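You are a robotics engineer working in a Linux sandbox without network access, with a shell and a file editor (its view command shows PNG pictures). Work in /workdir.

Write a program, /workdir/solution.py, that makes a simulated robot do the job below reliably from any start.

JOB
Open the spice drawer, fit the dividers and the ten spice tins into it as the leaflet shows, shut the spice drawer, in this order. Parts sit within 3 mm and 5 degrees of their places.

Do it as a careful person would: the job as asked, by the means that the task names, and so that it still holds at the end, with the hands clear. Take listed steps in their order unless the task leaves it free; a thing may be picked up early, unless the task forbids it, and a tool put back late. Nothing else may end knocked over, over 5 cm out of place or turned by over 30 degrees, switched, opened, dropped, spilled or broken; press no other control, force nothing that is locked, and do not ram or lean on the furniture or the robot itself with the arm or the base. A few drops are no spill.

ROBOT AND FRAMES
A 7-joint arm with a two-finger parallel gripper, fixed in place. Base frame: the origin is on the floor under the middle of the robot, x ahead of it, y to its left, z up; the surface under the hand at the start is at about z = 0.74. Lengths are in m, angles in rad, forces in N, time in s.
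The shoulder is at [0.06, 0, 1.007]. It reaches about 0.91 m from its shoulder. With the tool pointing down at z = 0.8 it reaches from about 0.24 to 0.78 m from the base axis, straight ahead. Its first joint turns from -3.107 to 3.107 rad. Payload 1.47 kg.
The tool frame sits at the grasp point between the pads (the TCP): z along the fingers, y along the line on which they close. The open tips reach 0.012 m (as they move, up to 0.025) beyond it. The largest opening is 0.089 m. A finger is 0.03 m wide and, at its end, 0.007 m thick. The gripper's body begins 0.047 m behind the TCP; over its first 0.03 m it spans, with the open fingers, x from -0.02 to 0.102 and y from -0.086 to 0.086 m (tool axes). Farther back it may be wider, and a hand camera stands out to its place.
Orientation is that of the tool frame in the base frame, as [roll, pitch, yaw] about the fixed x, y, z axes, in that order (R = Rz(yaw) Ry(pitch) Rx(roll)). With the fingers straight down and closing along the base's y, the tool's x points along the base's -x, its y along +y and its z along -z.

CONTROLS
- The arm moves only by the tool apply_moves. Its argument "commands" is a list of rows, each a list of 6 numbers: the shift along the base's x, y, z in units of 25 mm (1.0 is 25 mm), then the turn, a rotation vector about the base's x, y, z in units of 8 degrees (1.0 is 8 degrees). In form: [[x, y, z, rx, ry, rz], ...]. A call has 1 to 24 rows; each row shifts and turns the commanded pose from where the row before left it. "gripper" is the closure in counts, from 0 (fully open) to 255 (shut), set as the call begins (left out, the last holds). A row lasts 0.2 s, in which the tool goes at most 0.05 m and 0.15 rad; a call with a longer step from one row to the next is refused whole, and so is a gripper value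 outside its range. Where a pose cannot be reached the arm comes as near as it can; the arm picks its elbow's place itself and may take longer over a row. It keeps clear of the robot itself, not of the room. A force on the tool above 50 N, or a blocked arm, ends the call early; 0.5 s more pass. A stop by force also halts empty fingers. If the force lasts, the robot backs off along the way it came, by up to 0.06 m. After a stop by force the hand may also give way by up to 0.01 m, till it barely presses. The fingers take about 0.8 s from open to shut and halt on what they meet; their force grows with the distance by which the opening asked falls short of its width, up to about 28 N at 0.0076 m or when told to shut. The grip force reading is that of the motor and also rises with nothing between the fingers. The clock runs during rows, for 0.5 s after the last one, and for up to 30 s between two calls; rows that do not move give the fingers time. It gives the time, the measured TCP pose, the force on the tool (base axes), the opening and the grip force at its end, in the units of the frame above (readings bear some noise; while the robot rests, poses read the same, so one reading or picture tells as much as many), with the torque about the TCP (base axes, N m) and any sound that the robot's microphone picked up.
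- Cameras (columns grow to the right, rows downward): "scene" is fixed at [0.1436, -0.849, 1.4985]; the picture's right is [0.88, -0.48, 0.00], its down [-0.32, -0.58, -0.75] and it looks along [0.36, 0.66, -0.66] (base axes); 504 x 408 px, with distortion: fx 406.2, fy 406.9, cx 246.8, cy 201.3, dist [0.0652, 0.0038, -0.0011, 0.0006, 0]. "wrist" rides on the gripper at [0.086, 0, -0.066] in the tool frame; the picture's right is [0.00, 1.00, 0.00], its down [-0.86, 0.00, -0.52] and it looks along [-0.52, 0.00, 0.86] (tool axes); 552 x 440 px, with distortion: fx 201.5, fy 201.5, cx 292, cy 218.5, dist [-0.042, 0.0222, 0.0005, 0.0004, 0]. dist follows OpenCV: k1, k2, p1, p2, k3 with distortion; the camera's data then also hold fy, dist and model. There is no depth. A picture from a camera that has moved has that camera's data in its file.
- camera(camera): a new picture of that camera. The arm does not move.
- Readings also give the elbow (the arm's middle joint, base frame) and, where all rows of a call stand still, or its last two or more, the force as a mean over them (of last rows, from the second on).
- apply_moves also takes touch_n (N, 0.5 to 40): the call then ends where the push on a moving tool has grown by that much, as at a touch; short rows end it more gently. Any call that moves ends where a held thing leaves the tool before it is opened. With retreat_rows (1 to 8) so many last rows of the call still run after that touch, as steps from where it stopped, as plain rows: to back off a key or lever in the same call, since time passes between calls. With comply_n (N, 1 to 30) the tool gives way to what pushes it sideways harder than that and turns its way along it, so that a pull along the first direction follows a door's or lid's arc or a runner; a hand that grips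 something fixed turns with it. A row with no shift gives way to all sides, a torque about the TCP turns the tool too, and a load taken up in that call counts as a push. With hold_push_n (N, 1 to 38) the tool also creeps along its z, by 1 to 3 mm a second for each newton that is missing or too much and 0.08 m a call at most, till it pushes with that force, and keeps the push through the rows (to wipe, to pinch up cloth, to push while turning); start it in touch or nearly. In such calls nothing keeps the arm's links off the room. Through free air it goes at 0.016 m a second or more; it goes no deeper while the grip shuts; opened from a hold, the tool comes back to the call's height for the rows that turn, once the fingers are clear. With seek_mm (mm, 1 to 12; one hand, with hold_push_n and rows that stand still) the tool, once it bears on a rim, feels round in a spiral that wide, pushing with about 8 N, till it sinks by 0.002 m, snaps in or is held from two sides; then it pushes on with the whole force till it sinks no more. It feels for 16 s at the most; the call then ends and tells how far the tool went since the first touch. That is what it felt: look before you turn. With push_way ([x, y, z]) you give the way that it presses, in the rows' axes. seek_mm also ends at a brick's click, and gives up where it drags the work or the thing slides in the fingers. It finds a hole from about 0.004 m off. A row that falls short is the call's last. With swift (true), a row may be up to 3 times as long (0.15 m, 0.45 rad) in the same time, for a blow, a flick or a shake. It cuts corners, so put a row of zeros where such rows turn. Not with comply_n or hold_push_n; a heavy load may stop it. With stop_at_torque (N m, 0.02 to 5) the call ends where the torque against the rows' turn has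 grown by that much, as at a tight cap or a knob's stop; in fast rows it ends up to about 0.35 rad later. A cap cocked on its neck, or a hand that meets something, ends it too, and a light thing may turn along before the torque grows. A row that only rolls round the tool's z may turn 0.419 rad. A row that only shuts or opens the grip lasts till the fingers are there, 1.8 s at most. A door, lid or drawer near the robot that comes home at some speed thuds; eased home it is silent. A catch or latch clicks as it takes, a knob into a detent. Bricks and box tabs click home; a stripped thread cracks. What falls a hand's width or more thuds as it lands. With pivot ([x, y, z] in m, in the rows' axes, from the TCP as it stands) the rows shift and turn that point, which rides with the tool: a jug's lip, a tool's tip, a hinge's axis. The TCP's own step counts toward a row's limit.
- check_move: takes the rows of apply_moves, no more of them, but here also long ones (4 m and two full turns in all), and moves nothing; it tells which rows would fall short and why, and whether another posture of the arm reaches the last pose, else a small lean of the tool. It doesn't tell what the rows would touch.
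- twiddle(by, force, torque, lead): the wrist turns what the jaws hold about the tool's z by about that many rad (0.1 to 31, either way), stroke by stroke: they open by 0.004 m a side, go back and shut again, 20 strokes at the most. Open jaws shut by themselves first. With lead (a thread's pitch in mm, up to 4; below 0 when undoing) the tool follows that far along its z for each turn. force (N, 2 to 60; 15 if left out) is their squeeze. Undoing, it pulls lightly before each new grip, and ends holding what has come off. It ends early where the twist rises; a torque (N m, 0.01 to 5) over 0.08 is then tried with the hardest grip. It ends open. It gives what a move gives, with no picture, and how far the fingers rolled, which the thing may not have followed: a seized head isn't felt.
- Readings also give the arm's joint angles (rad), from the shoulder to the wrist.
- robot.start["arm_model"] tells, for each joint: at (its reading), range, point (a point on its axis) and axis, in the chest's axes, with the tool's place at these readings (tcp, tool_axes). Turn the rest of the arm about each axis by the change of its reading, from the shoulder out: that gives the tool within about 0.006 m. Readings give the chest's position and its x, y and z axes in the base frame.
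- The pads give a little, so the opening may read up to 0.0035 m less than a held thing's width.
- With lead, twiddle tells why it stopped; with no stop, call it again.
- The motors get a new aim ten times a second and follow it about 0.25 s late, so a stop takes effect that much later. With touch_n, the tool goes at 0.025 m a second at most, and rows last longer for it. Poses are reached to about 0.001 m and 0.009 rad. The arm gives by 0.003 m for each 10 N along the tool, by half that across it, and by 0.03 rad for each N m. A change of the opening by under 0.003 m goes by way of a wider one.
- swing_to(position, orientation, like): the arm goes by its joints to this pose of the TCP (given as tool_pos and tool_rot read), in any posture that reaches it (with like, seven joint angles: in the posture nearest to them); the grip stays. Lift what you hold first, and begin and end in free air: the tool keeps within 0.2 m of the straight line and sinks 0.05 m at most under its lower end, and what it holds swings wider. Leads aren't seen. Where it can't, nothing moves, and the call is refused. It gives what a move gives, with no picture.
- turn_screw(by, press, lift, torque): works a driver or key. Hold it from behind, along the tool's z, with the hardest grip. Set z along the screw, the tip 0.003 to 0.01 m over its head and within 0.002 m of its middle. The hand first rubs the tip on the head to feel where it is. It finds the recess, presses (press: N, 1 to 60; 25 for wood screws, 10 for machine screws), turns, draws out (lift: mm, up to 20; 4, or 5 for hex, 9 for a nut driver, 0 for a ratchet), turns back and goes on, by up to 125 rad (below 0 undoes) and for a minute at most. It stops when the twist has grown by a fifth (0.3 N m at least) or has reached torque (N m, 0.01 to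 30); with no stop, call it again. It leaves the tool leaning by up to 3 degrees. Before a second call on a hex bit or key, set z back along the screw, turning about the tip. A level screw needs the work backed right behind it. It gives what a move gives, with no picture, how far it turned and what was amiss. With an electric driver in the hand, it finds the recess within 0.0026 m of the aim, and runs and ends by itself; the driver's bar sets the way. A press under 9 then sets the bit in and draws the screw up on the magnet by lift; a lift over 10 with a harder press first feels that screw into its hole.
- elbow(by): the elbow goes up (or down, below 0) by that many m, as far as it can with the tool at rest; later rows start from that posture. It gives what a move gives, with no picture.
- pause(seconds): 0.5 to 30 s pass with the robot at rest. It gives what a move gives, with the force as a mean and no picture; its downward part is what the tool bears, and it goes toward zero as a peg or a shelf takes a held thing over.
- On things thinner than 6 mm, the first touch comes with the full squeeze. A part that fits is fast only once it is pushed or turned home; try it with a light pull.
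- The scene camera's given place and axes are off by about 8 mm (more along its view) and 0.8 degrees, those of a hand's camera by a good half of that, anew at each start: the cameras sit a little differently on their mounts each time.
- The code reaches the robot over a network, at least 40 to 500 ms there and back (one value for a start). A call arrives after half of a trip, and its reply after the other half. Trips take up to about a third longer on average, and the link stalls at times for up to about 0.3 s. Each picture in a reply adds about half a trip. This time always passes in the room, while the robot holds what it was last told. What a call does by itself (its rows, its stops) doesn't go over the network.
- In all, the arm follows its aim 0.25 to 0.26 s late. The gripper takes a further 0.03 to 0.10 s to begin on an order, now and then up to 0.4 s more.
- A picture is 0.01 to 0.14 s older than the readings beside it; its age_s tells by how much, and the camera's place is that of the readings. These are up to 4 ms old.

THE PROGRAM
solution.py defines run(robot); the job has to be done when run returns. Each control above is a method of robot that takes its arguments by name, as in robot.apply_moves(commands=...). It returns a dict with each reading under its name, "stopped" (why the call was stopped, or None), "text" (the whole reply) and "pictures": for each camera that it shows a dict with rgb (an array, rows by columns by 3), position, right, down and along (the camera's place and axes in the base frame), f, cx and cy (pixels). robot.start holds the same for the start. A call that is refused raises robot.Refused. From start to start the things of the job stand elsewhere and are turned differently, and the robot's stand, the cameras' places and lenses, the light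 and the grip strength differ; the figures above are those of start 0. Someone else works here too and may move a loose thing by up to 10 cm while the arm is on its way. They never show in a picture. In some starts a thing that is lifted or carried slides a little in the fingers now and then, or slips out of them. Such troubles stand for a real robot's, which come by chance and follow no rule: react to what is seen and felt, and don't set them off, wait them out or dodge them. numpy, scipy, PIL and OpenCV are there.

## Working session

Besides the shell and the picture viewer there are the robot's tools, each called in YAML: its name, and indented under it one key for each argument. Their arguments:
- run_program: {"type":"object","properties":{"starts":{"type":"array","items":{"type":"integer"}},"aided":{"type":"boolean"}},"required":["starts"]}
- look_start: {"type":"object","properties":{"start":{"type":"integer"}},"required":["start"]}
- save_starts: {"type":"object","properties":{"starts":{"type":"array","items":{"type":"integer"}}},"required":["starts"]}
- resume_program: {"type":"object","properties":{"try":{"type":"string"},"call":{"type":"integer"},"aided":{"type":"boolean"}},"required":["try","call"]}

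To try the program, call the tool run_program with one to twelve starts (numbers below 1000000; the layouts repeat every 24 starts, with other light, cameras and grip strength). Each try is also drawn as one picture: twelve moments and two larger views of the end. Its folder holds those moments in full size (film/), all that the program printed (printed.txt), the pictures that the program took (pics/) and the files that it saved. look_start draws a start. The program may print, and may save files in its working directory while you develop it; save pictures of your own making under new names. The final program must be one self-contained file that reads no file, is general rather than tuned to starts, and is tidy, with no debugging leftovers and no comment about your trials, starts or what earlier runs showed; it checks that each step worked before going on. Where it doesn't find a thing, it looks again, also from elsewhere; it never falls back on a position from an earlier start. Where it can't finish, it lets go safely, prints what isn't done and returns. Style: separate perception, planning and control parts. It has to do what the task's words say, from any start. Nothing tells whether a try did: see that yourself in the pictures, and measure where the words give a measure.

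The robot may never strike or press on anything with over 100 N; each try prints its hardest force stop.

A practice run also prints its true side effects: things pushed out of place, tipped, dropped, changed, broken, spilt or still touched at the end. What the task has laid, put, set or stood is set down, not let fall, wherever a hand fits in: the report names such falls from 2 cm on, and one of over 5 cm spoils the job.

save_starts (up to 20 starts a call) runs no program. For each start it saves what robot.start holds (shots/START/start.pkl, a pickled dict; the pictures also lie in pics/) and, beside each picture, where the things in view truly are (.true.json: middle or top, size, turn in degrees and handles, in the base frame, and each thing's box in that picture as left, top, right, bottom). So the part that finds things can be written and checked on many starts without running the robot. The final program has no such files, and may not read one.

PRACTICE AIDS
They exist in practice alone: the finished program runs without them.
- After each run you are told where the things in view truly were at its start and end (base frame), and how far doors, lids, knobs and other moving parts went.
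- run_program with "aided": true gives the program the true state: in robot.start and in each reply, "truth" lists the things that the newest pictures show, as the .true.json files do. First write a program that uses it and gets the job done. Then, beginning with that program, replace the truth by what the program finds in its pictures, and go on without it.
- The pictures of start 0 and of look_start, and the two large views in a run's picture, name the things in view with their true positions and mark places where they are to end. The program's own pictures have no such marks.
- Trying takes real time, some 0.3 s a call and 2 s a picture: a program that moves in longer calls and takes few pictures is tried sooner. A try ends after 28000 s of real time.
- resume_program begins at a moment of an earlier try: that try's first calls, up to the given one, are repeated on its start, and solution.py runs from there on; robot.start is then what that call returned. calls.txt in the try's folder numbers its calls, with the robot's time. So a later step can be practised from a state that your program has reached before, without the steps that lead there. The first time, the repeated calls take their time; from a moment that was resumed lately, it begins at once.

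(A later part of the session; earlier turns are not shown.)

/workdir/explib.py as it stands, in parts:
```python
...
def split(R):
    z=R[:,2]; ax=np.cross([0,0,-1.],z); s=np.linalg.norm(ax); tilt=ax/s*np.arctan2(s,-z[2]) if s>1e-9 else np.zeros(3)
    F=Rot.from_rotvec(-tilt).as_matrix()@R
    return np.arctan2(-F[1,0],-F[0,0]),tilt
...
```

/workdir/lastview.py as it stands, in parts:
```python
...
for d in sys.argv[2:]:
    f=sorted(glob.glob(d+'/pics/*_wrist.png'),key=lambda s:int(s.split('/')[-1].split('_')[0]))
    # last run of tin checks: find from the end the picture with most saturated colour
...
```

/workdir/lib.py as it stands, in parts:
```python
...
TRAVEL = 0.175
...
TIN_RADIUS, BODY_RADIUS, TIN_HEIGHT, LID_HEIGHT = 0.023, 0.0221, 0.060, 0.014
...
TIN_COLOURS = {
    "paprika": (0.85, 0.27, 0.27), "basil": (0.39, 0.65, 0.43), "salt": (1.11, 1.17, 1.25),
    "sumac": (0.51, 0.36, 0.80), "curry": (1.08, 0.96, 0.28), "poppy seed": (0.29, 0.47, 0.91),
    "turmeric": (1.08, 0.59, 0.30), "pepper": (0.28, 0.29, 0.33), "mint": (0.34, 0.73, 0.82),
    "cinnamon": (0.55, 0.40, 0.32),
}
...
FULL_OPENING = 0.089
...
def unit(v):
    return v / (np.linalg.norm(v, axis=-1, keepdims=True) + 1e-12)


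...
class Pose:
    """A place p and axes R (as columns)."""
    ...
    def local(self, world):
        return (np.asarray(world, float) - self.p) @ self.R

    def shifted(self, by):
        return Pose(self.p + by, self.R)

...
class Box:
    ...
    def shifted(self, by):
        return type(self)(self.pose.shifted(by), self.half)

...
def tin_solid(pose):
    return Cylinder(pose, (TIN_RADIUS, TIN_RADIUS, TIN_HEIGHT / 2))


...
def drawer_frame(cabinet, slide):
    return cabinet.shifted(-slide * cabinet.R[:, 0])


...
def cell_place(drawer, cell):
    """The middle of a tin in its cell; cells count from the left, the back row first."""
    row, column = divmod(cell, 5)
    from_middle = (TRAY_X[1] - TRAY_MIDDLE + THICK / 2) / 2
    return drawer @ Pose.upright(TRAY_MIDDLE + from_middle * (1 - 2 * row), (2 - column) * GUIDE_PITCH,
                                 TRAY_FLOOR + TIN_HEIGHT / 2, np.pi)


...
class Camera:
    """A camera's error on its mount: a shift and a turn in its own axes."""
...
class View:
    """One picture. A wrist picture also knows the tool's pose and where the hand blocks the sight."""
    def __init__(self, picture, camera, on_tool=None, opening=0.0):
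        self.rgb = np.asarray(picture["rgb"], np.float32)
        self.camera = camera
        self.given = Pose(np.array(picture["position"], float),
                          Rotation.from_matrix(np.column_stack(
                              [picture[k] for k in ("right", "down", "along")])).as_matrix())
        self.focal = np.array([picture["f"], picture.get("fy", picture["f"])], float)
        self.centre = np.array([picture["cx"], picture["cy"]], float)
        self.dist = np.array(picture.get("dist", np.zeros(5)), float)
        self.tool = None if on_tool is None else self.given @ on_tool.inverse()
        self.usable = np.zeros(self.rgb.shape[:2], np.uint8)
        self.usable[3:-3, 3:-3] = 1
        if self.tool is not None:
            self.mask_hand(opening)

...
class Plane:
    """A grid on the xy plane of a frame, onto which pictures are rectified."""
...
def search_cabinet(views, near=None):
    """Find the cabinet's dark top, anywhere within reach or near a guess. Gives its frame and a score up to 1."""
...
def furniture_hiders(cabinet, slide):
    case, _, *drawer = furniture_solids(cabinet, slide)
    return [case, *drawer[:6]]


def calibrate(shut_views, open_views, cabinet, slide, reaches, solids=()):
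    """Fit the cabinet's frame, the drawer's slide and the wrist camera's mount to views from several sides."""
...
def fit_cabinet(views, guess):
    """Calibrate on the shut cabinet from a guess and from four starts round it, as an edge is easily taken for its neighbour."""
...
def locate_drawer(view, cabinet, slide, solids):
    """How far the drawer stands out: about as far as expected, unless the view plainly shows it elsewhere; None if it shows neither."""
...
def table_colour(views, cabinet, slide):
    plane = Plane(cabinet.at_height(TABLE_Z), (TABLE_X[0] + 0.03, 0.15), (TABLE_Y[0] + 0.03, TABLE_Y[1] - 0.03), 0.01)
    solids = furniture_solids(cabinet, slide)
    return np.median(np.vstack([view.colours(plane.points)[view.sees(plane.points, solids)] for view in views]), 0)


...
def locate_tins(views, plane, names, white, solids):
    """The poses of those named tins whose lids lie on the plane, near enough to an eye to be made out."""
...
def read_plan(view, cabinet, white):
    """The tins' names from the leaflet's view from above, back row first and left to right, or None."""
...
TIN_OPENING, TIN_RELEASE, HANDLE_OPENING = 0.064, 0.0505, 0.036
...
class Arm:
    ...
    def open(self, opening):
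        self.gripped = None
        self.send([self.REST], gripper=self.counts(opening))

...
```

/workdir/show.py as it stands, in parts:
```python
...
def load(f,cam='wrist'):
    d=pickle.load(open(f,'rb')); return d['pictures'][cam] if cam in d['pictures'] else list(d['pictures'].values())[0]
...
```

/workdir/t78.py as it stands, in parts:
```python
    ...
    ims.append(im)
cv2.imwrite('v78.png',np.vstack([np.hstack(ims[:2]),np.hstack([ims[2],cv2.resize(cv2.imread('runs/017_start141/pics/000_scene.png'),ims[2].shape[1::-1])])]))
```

View /workdir/m026.png

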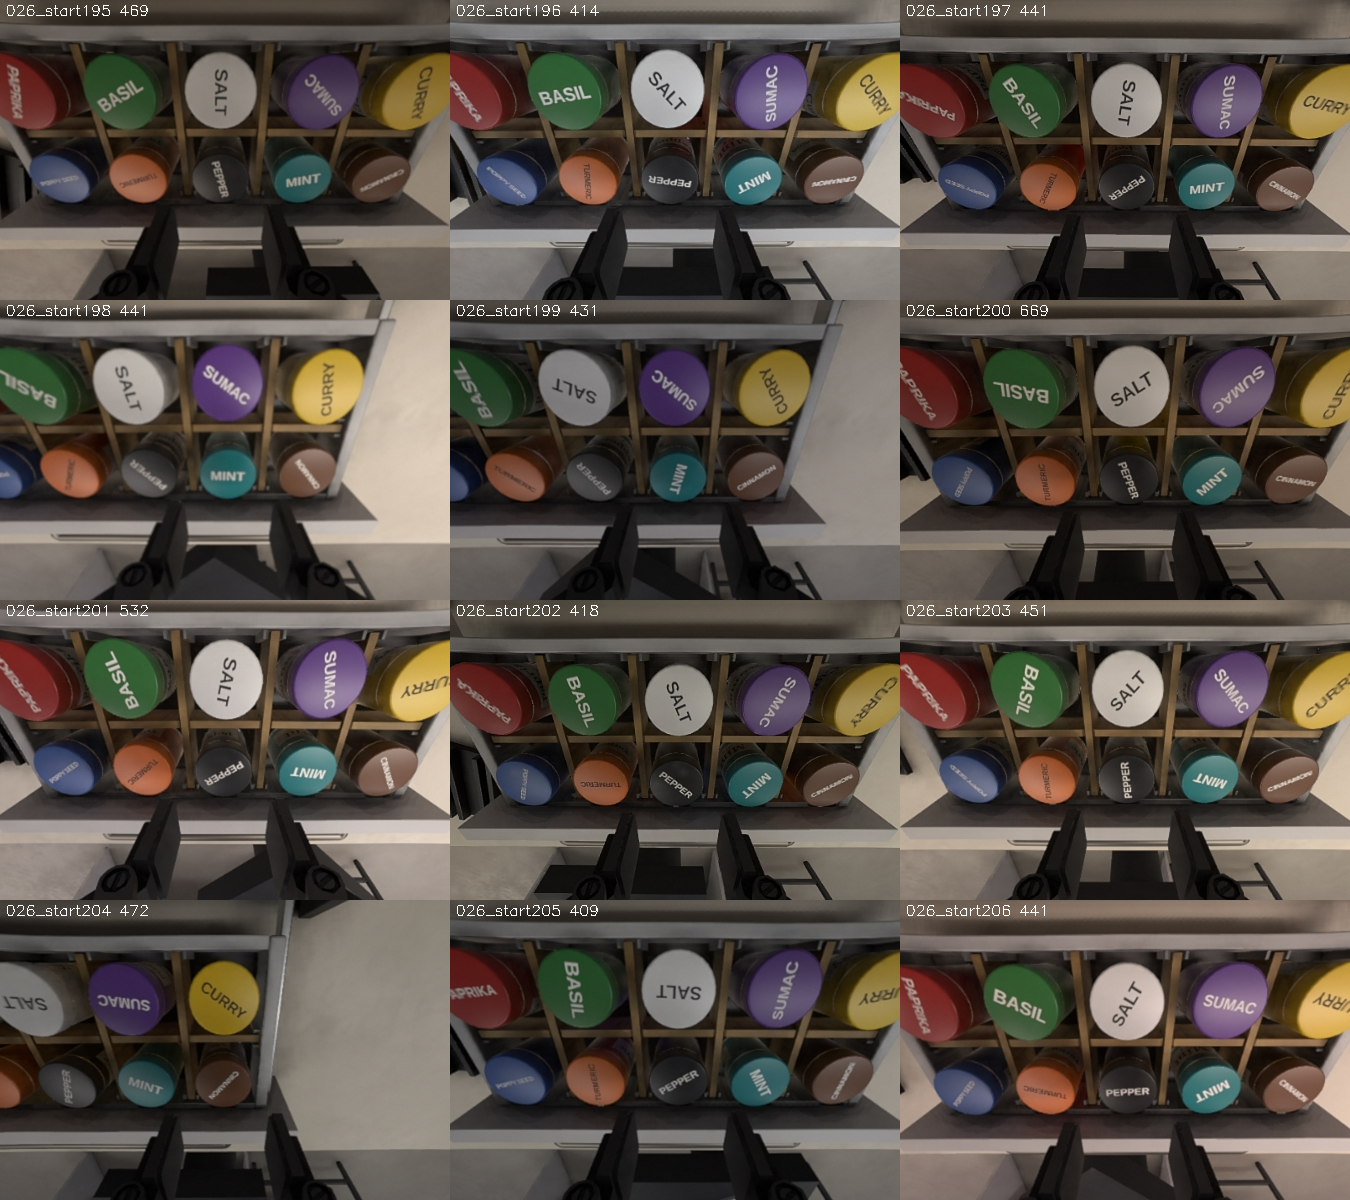

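```bash
cd /workdir && cat > measure.py <<'EOF'
import sys,glob,json,ast,cv2,numpy as np
from lib import *
on_tool=Pose(np.array([0.086,0,-0.066]),np.column_stack([[0,1,0],unit(np.array([-0.856,0,-0.517])),unit(np.array([-0.517,0,0.856]))]))
def pic(f):
    d=json.load(open(f[:-4]+'.json')); d['rgb']=cv2.imread(f)[...,::-1]; return d
tiles=[]
for d in sys.argv[1:]:
    F=sorted(glob.glob(d+'/pics/*_wrist.png'),key=lambda s:int(s.split('/')[-1].split('_')[0]))[1:]
    P=[pic(f) for f in F]; cam=Camera(); names=list(TIN_COLOURS)
    guess,_=search_cabinet([View(pic(d+'/pics/000_scene.png'),Camera())])
    shut=[View(p,cam,on_tool,FULL_OPENING) for p in P[:7]]
    cab,fit=fit_cabinet(shut,search_cabinet(shut[:3],guess)[0]); white=table_colour(shut[:3],cab,0.0)
    plan=next((q for q in (read_plan(v,cab,white) for v in shut[3:]) if q),None)
    over=[i for i,p in enumerate(P) if abs(np.array(p['right'])@cab.R[:,1])>0.99 and abs(cab.local(p['position'])[1])<0.15 and p['position'][2]<1.0]
    V=[View(P[i],cam,on_tool,TIN_RELEASE) for i in over[-10:]]
    tins=[tin_solid(cell_place(drawer_frame(cab,TRAVEL),k)) for k in range(10)]
    slide=np.median([s for s in (locate_drawer(v,cab,TRAVEL,tins) for v in V[5:]) if s])
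    cab,slide,fit=calibrate(shut,V,cab,slide,(4,3,2,2),tins); D=drawer_frame(cab,slide); err=[]
    for k,(v,n) in enumerate(zip(V,plan or names)):
        c=cell_place(D,k); got=locate_tins([v],Plane(c.shifted(TIN_HEIGHT/2*Z),(-.045,.045),(-.045,.045),.0015),[n],white,furniture_hiders(cab,slide))
        err.append(np.linalg.norm(got[n].p-c.p)*1e3 if got else np.nan)
    yaw=np.degrees([np.arctan2(p['right'][1],p['right'][0]) for p in P]); dy=(np.diff(yaw)+180)%360-180
    trip=[i for i in range(8,len(P)-2) if abs(dy[i]-85)<2.5 and abs(dy[i+1]-85)<2.5]
    print(d[5:],'leaflet order',plan==names,'tin misses mm',np.round(err,1),'max %.1f'%max(err),'searches',len(trip),flush=True)
    for i in trip:
        im=cv2.resize(cv2.imread(F[i+1])[20:320,76:506],None,fx=0.55,fy=0.55); cv2.putText(im,d[-3:]+' #'+F[i+1].split('/')[-1][:3],(4,13),0,0.45,(0,255,255),1); tiles.append(im)
while len(tiles)%6: tiles.append(np.zeros_like(tiles[0]))
cv2.imwrite('s026.png',np.vstack([np.hstack(tiles[i:i+6]) for i in range(0,len(tiles),6)]))
EOF
python measure.py runs/026_start*
```

```text
026_start195 leaflet order True tin misses mm [0.8 0.8 0.4 1.7 0.7 1.1 2.  0.6 0.6 0.7] max 2.0 searches 0
026_start196 leaflet order True tin misses mm [1.  0.4 1.2 0.5 1.3 1.  0.5 1.  1.  1.3] max 1.3 searches 0
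026_start197 leaflet order True tin misses mm [0.2 0.7 0.8 1.  1.2 0.2 1.2 0.9 1.3 1.2] max 1.3 searches 0
026_start198 leaflet order True tin misses mm [0.3 0.2 0.9 0.8 1.4 1.  0.5 1.5 0.8 0.4] max 1.5 searches 0
026_start199 leaflet order True tin misses mm [0.8 1.1 1.  0.7 1.3 0.6 0.6 1.  1.5 0.6] max 1.5 searches 1
026_start200 leaflet order True tin misses mm [0.5 1.1 1.4 0.6 0.2 0.6 0.4 1.1 0.8 0.5] max 1.4 searches 21
026_start201 leaflet order True tin misses mm [0.9 0.8 0.8 1.1 1.  1.7 1.3 1.1 0.9 0.6] max 1.7 searches 10
026_start202 leaflet order True tin misses mm [1.  0.6 0.7 1.2 0.7 0.7 1.3 0.8 0.7 0.7] max 1.3 searches 0
026_start203 leaflet order True tin misses mm [1.5 1.6 2.3 1.2 0.4 0.7 1.8 2.3 0.2 0.6] max 2.3 searches 1
026_start204 leaflet order True tin misses mm [0.9 0.9 0.7 0.2 0.7 1.4 0.5 0.8 0.9 1. ] max 1.4 searches 6
026_start205 leaflet order True tin misses mm [0.7 1.  0.4 0.7 0.4 1.  0.3 0.5 1.1 1.2] max 1.2 searches 1
026_start206 leaflet order True tin misses mm [0.9 0.5 0.6 1.  1.3 1.2 1.3 1.2 1.5 1.9] max 1.9 searches 1
```

View /workdir/s026.png

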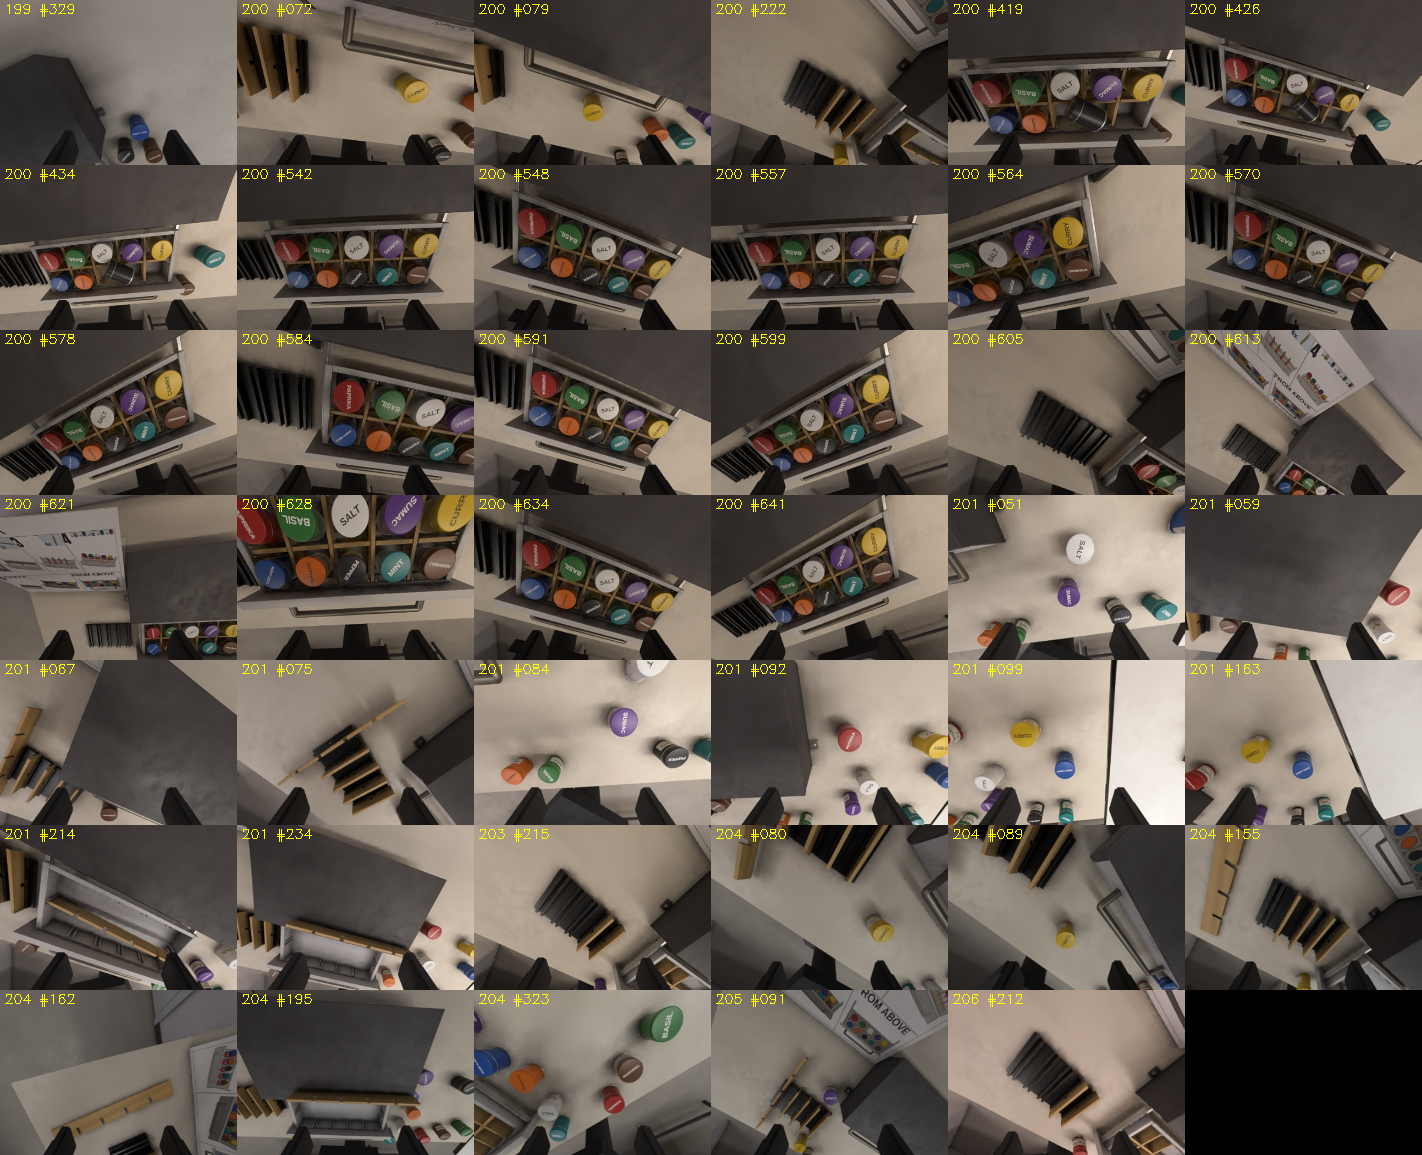

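View /workdir/runs/025_start194/film.png

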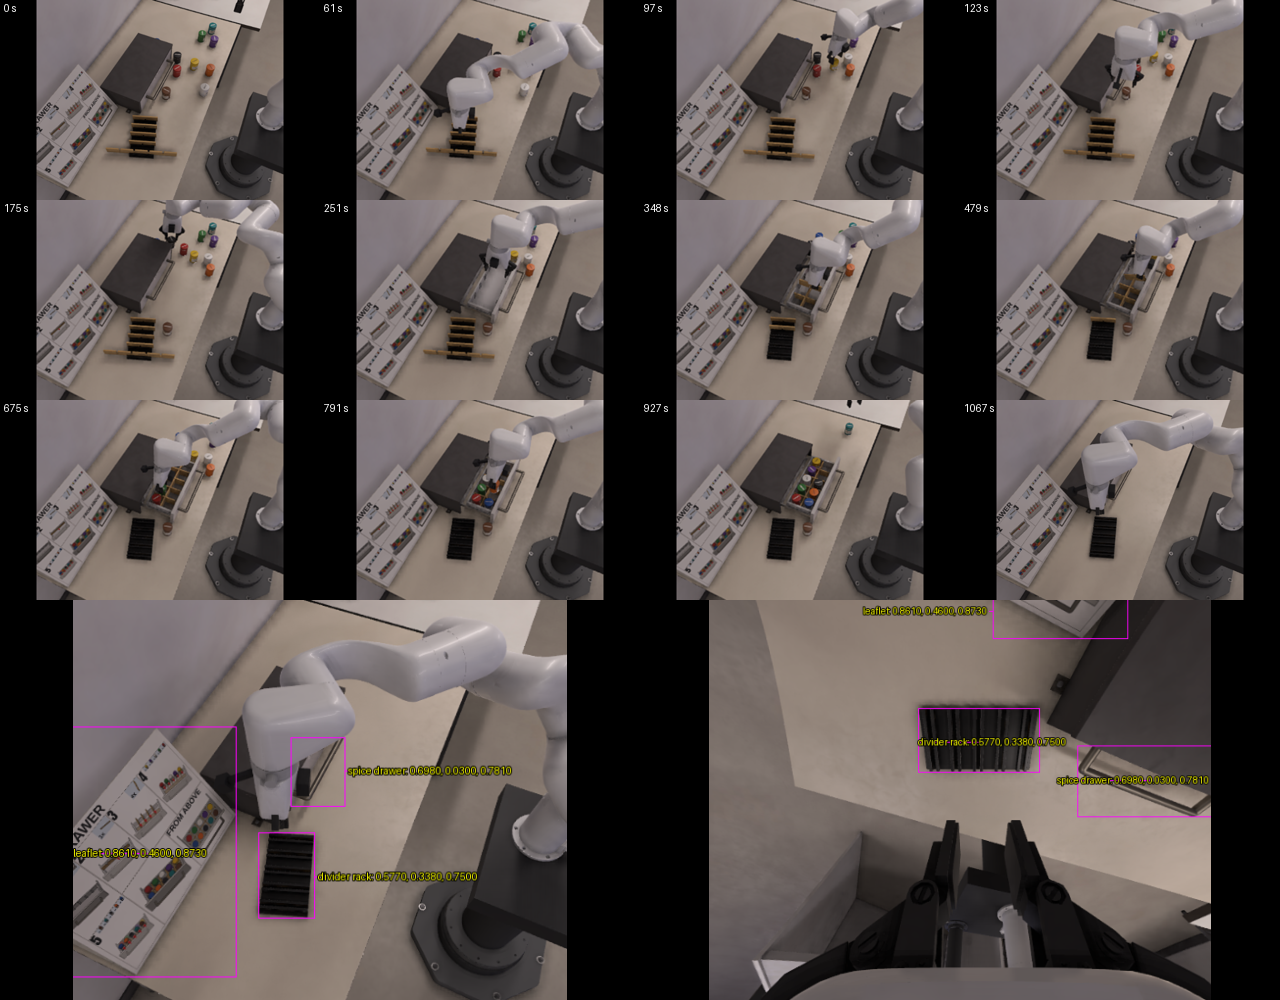

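```bash
cd /workdir && md5sum solution.py final_025.py && python3 -c "import ast;t=ast.parse(open('solution.py').read());print('parses; run defined:',any(isinstance(n,ast.FunctionDef) and n.name=='run' for n in t.body))" && grep -nE "^(import|from) " solution.py && (grep -nE "\bopen\(|imwrite|imread|pickle|np\.(save|load)|truth" solution.py || echo "no file access / truth use"); wc -l solution.py; sed -n 1,25p measure.py
```

```text
198a4f0444a8a817749ddcabb6fb66f6  solution.py
198a4f0444a8a817749ddcabb6fb66f6  final_025.py
parses; run defined: True
6:from copy import copy
7:from dataclasses import dataclass, field, replace
8:from functools import lru_cache, partial, reduce
9:from itertools import islice, product
11:import cv2
12:import numpy as np
13:from scipy import ndimage
14:from scipy.optimize import linear_sum_assignment
15:from scipy.spatial.transform import Rotation
1745:            self.open(self.gripped + 0.01)
1768:    def open(self, opening):
1840:            arm.open(opening)
1995:            arm.open(grasp.opening)
2013:            arm.open(arm.gripped + 0.006)
2035:                arm.open(RIB_PAIR + 0.011)
2077:        arm.open(HANDLE_OPENING)
2146:        arm.open(width + 0.005)
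2147:        arm.open(width + 0.022)
2161:        arm.open(FLAT_OPENING)
2321:                        arm.open(DIVIDER_RELEASE)
2367:        arm.open(TIN_RELEASE)
2483:            arm.open(width + 0.01)
2498 solution.py
import sys,glob,json,ast,cv2,numpy as np
from lib import *
on_tool=Pose(np.array([0.086,0,-0.066]),np.column_stack([[0,1,0],unit(np.array([-0.856,0,-0.517])),unit(np.array([-0.517,0,0.856]))]))
def pic(f):
    d=json.load(open(f[:-4]+'.json')); d['rgb']=cv2.imread(f)[...,::-1]; return d
tiles=[]
for d in sys.argv[1:]:
    F=sorted(glob.glob(d+'/pics/*_wrist.png'),key=lambda s:int(s.split('/')[-1].split('_')[0]))[1:]
    P=[pic(f) for f in F]; cam=Camera(); names=list(TIN_COLOURS)
    guess,_=search_cabinet([View(pic(d+'/pics/000_scene.png'),Camera())])
    shut=[View(p,cam,on_tool,FULL_OPENING) for p in P[:7]]
    cab,fit=fit_cabinet(shut,search_cabinet(shut[:3],guess)[0]); white=table_colour(shut[:3],cab,0.0)
    plan=next((q for q in (read_plan(v,cab,white) for v in shut[3:]) if q),None)
    over=[i for i,p in enumerate(P) if abs(np.array(p['right'])@cab.R[:,1])>0.99 and abs(cab.local(p['position'])[1])<0.15 and p['position'][2]<1.0]
    V=[View(P[i],cam,on_tool,TIN_RELEASE) for i in over[-10:]]
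    tins=[tin_solid(cell_place(drawer_frame(cab,TRAVEL),k)) for k in range(10)]
    slide=np.median([s for s in (locate_drawer(v,cab,TRAVEL,tins) for v in V[5:]) if s])
    cab,slide,fit=calibrate(shut,V,cab,slide,(4,3,2,2),tins); D=drawer_frame(cab,slide); err=[]
    for k,(v,n) in enumerate(zip(V,plan or names)):
        c=cell_place(D,k); got=locate_tins([v],Plane(c.shifted(TIN_HEIGHT/2*Z),(-.045,.045),(-.045,.045),.0015),[n],white,furniture_hiders(cab,slide))
        err.append(np.linalg.norm(got[n].p-c.p)*1e3 if got else np.nan)
    yaw=np.degrees([np.arctan2(p['right'][1],p['right'][0]) for p in P]); dy=(np.diff(yaw)+180)%360-180
    trip=[i for i in range(8,len(P)-2) if abs(dy[i]-85)<2.5 and abs(dy[i+1]-85)<2.5]
    print(d[5:],'leaflet order',plan==names,'tin misses mm',np.round(err,1),'max %.1f'%max(err),'searches',len(trip),flush=True)
    for i in trip:
```

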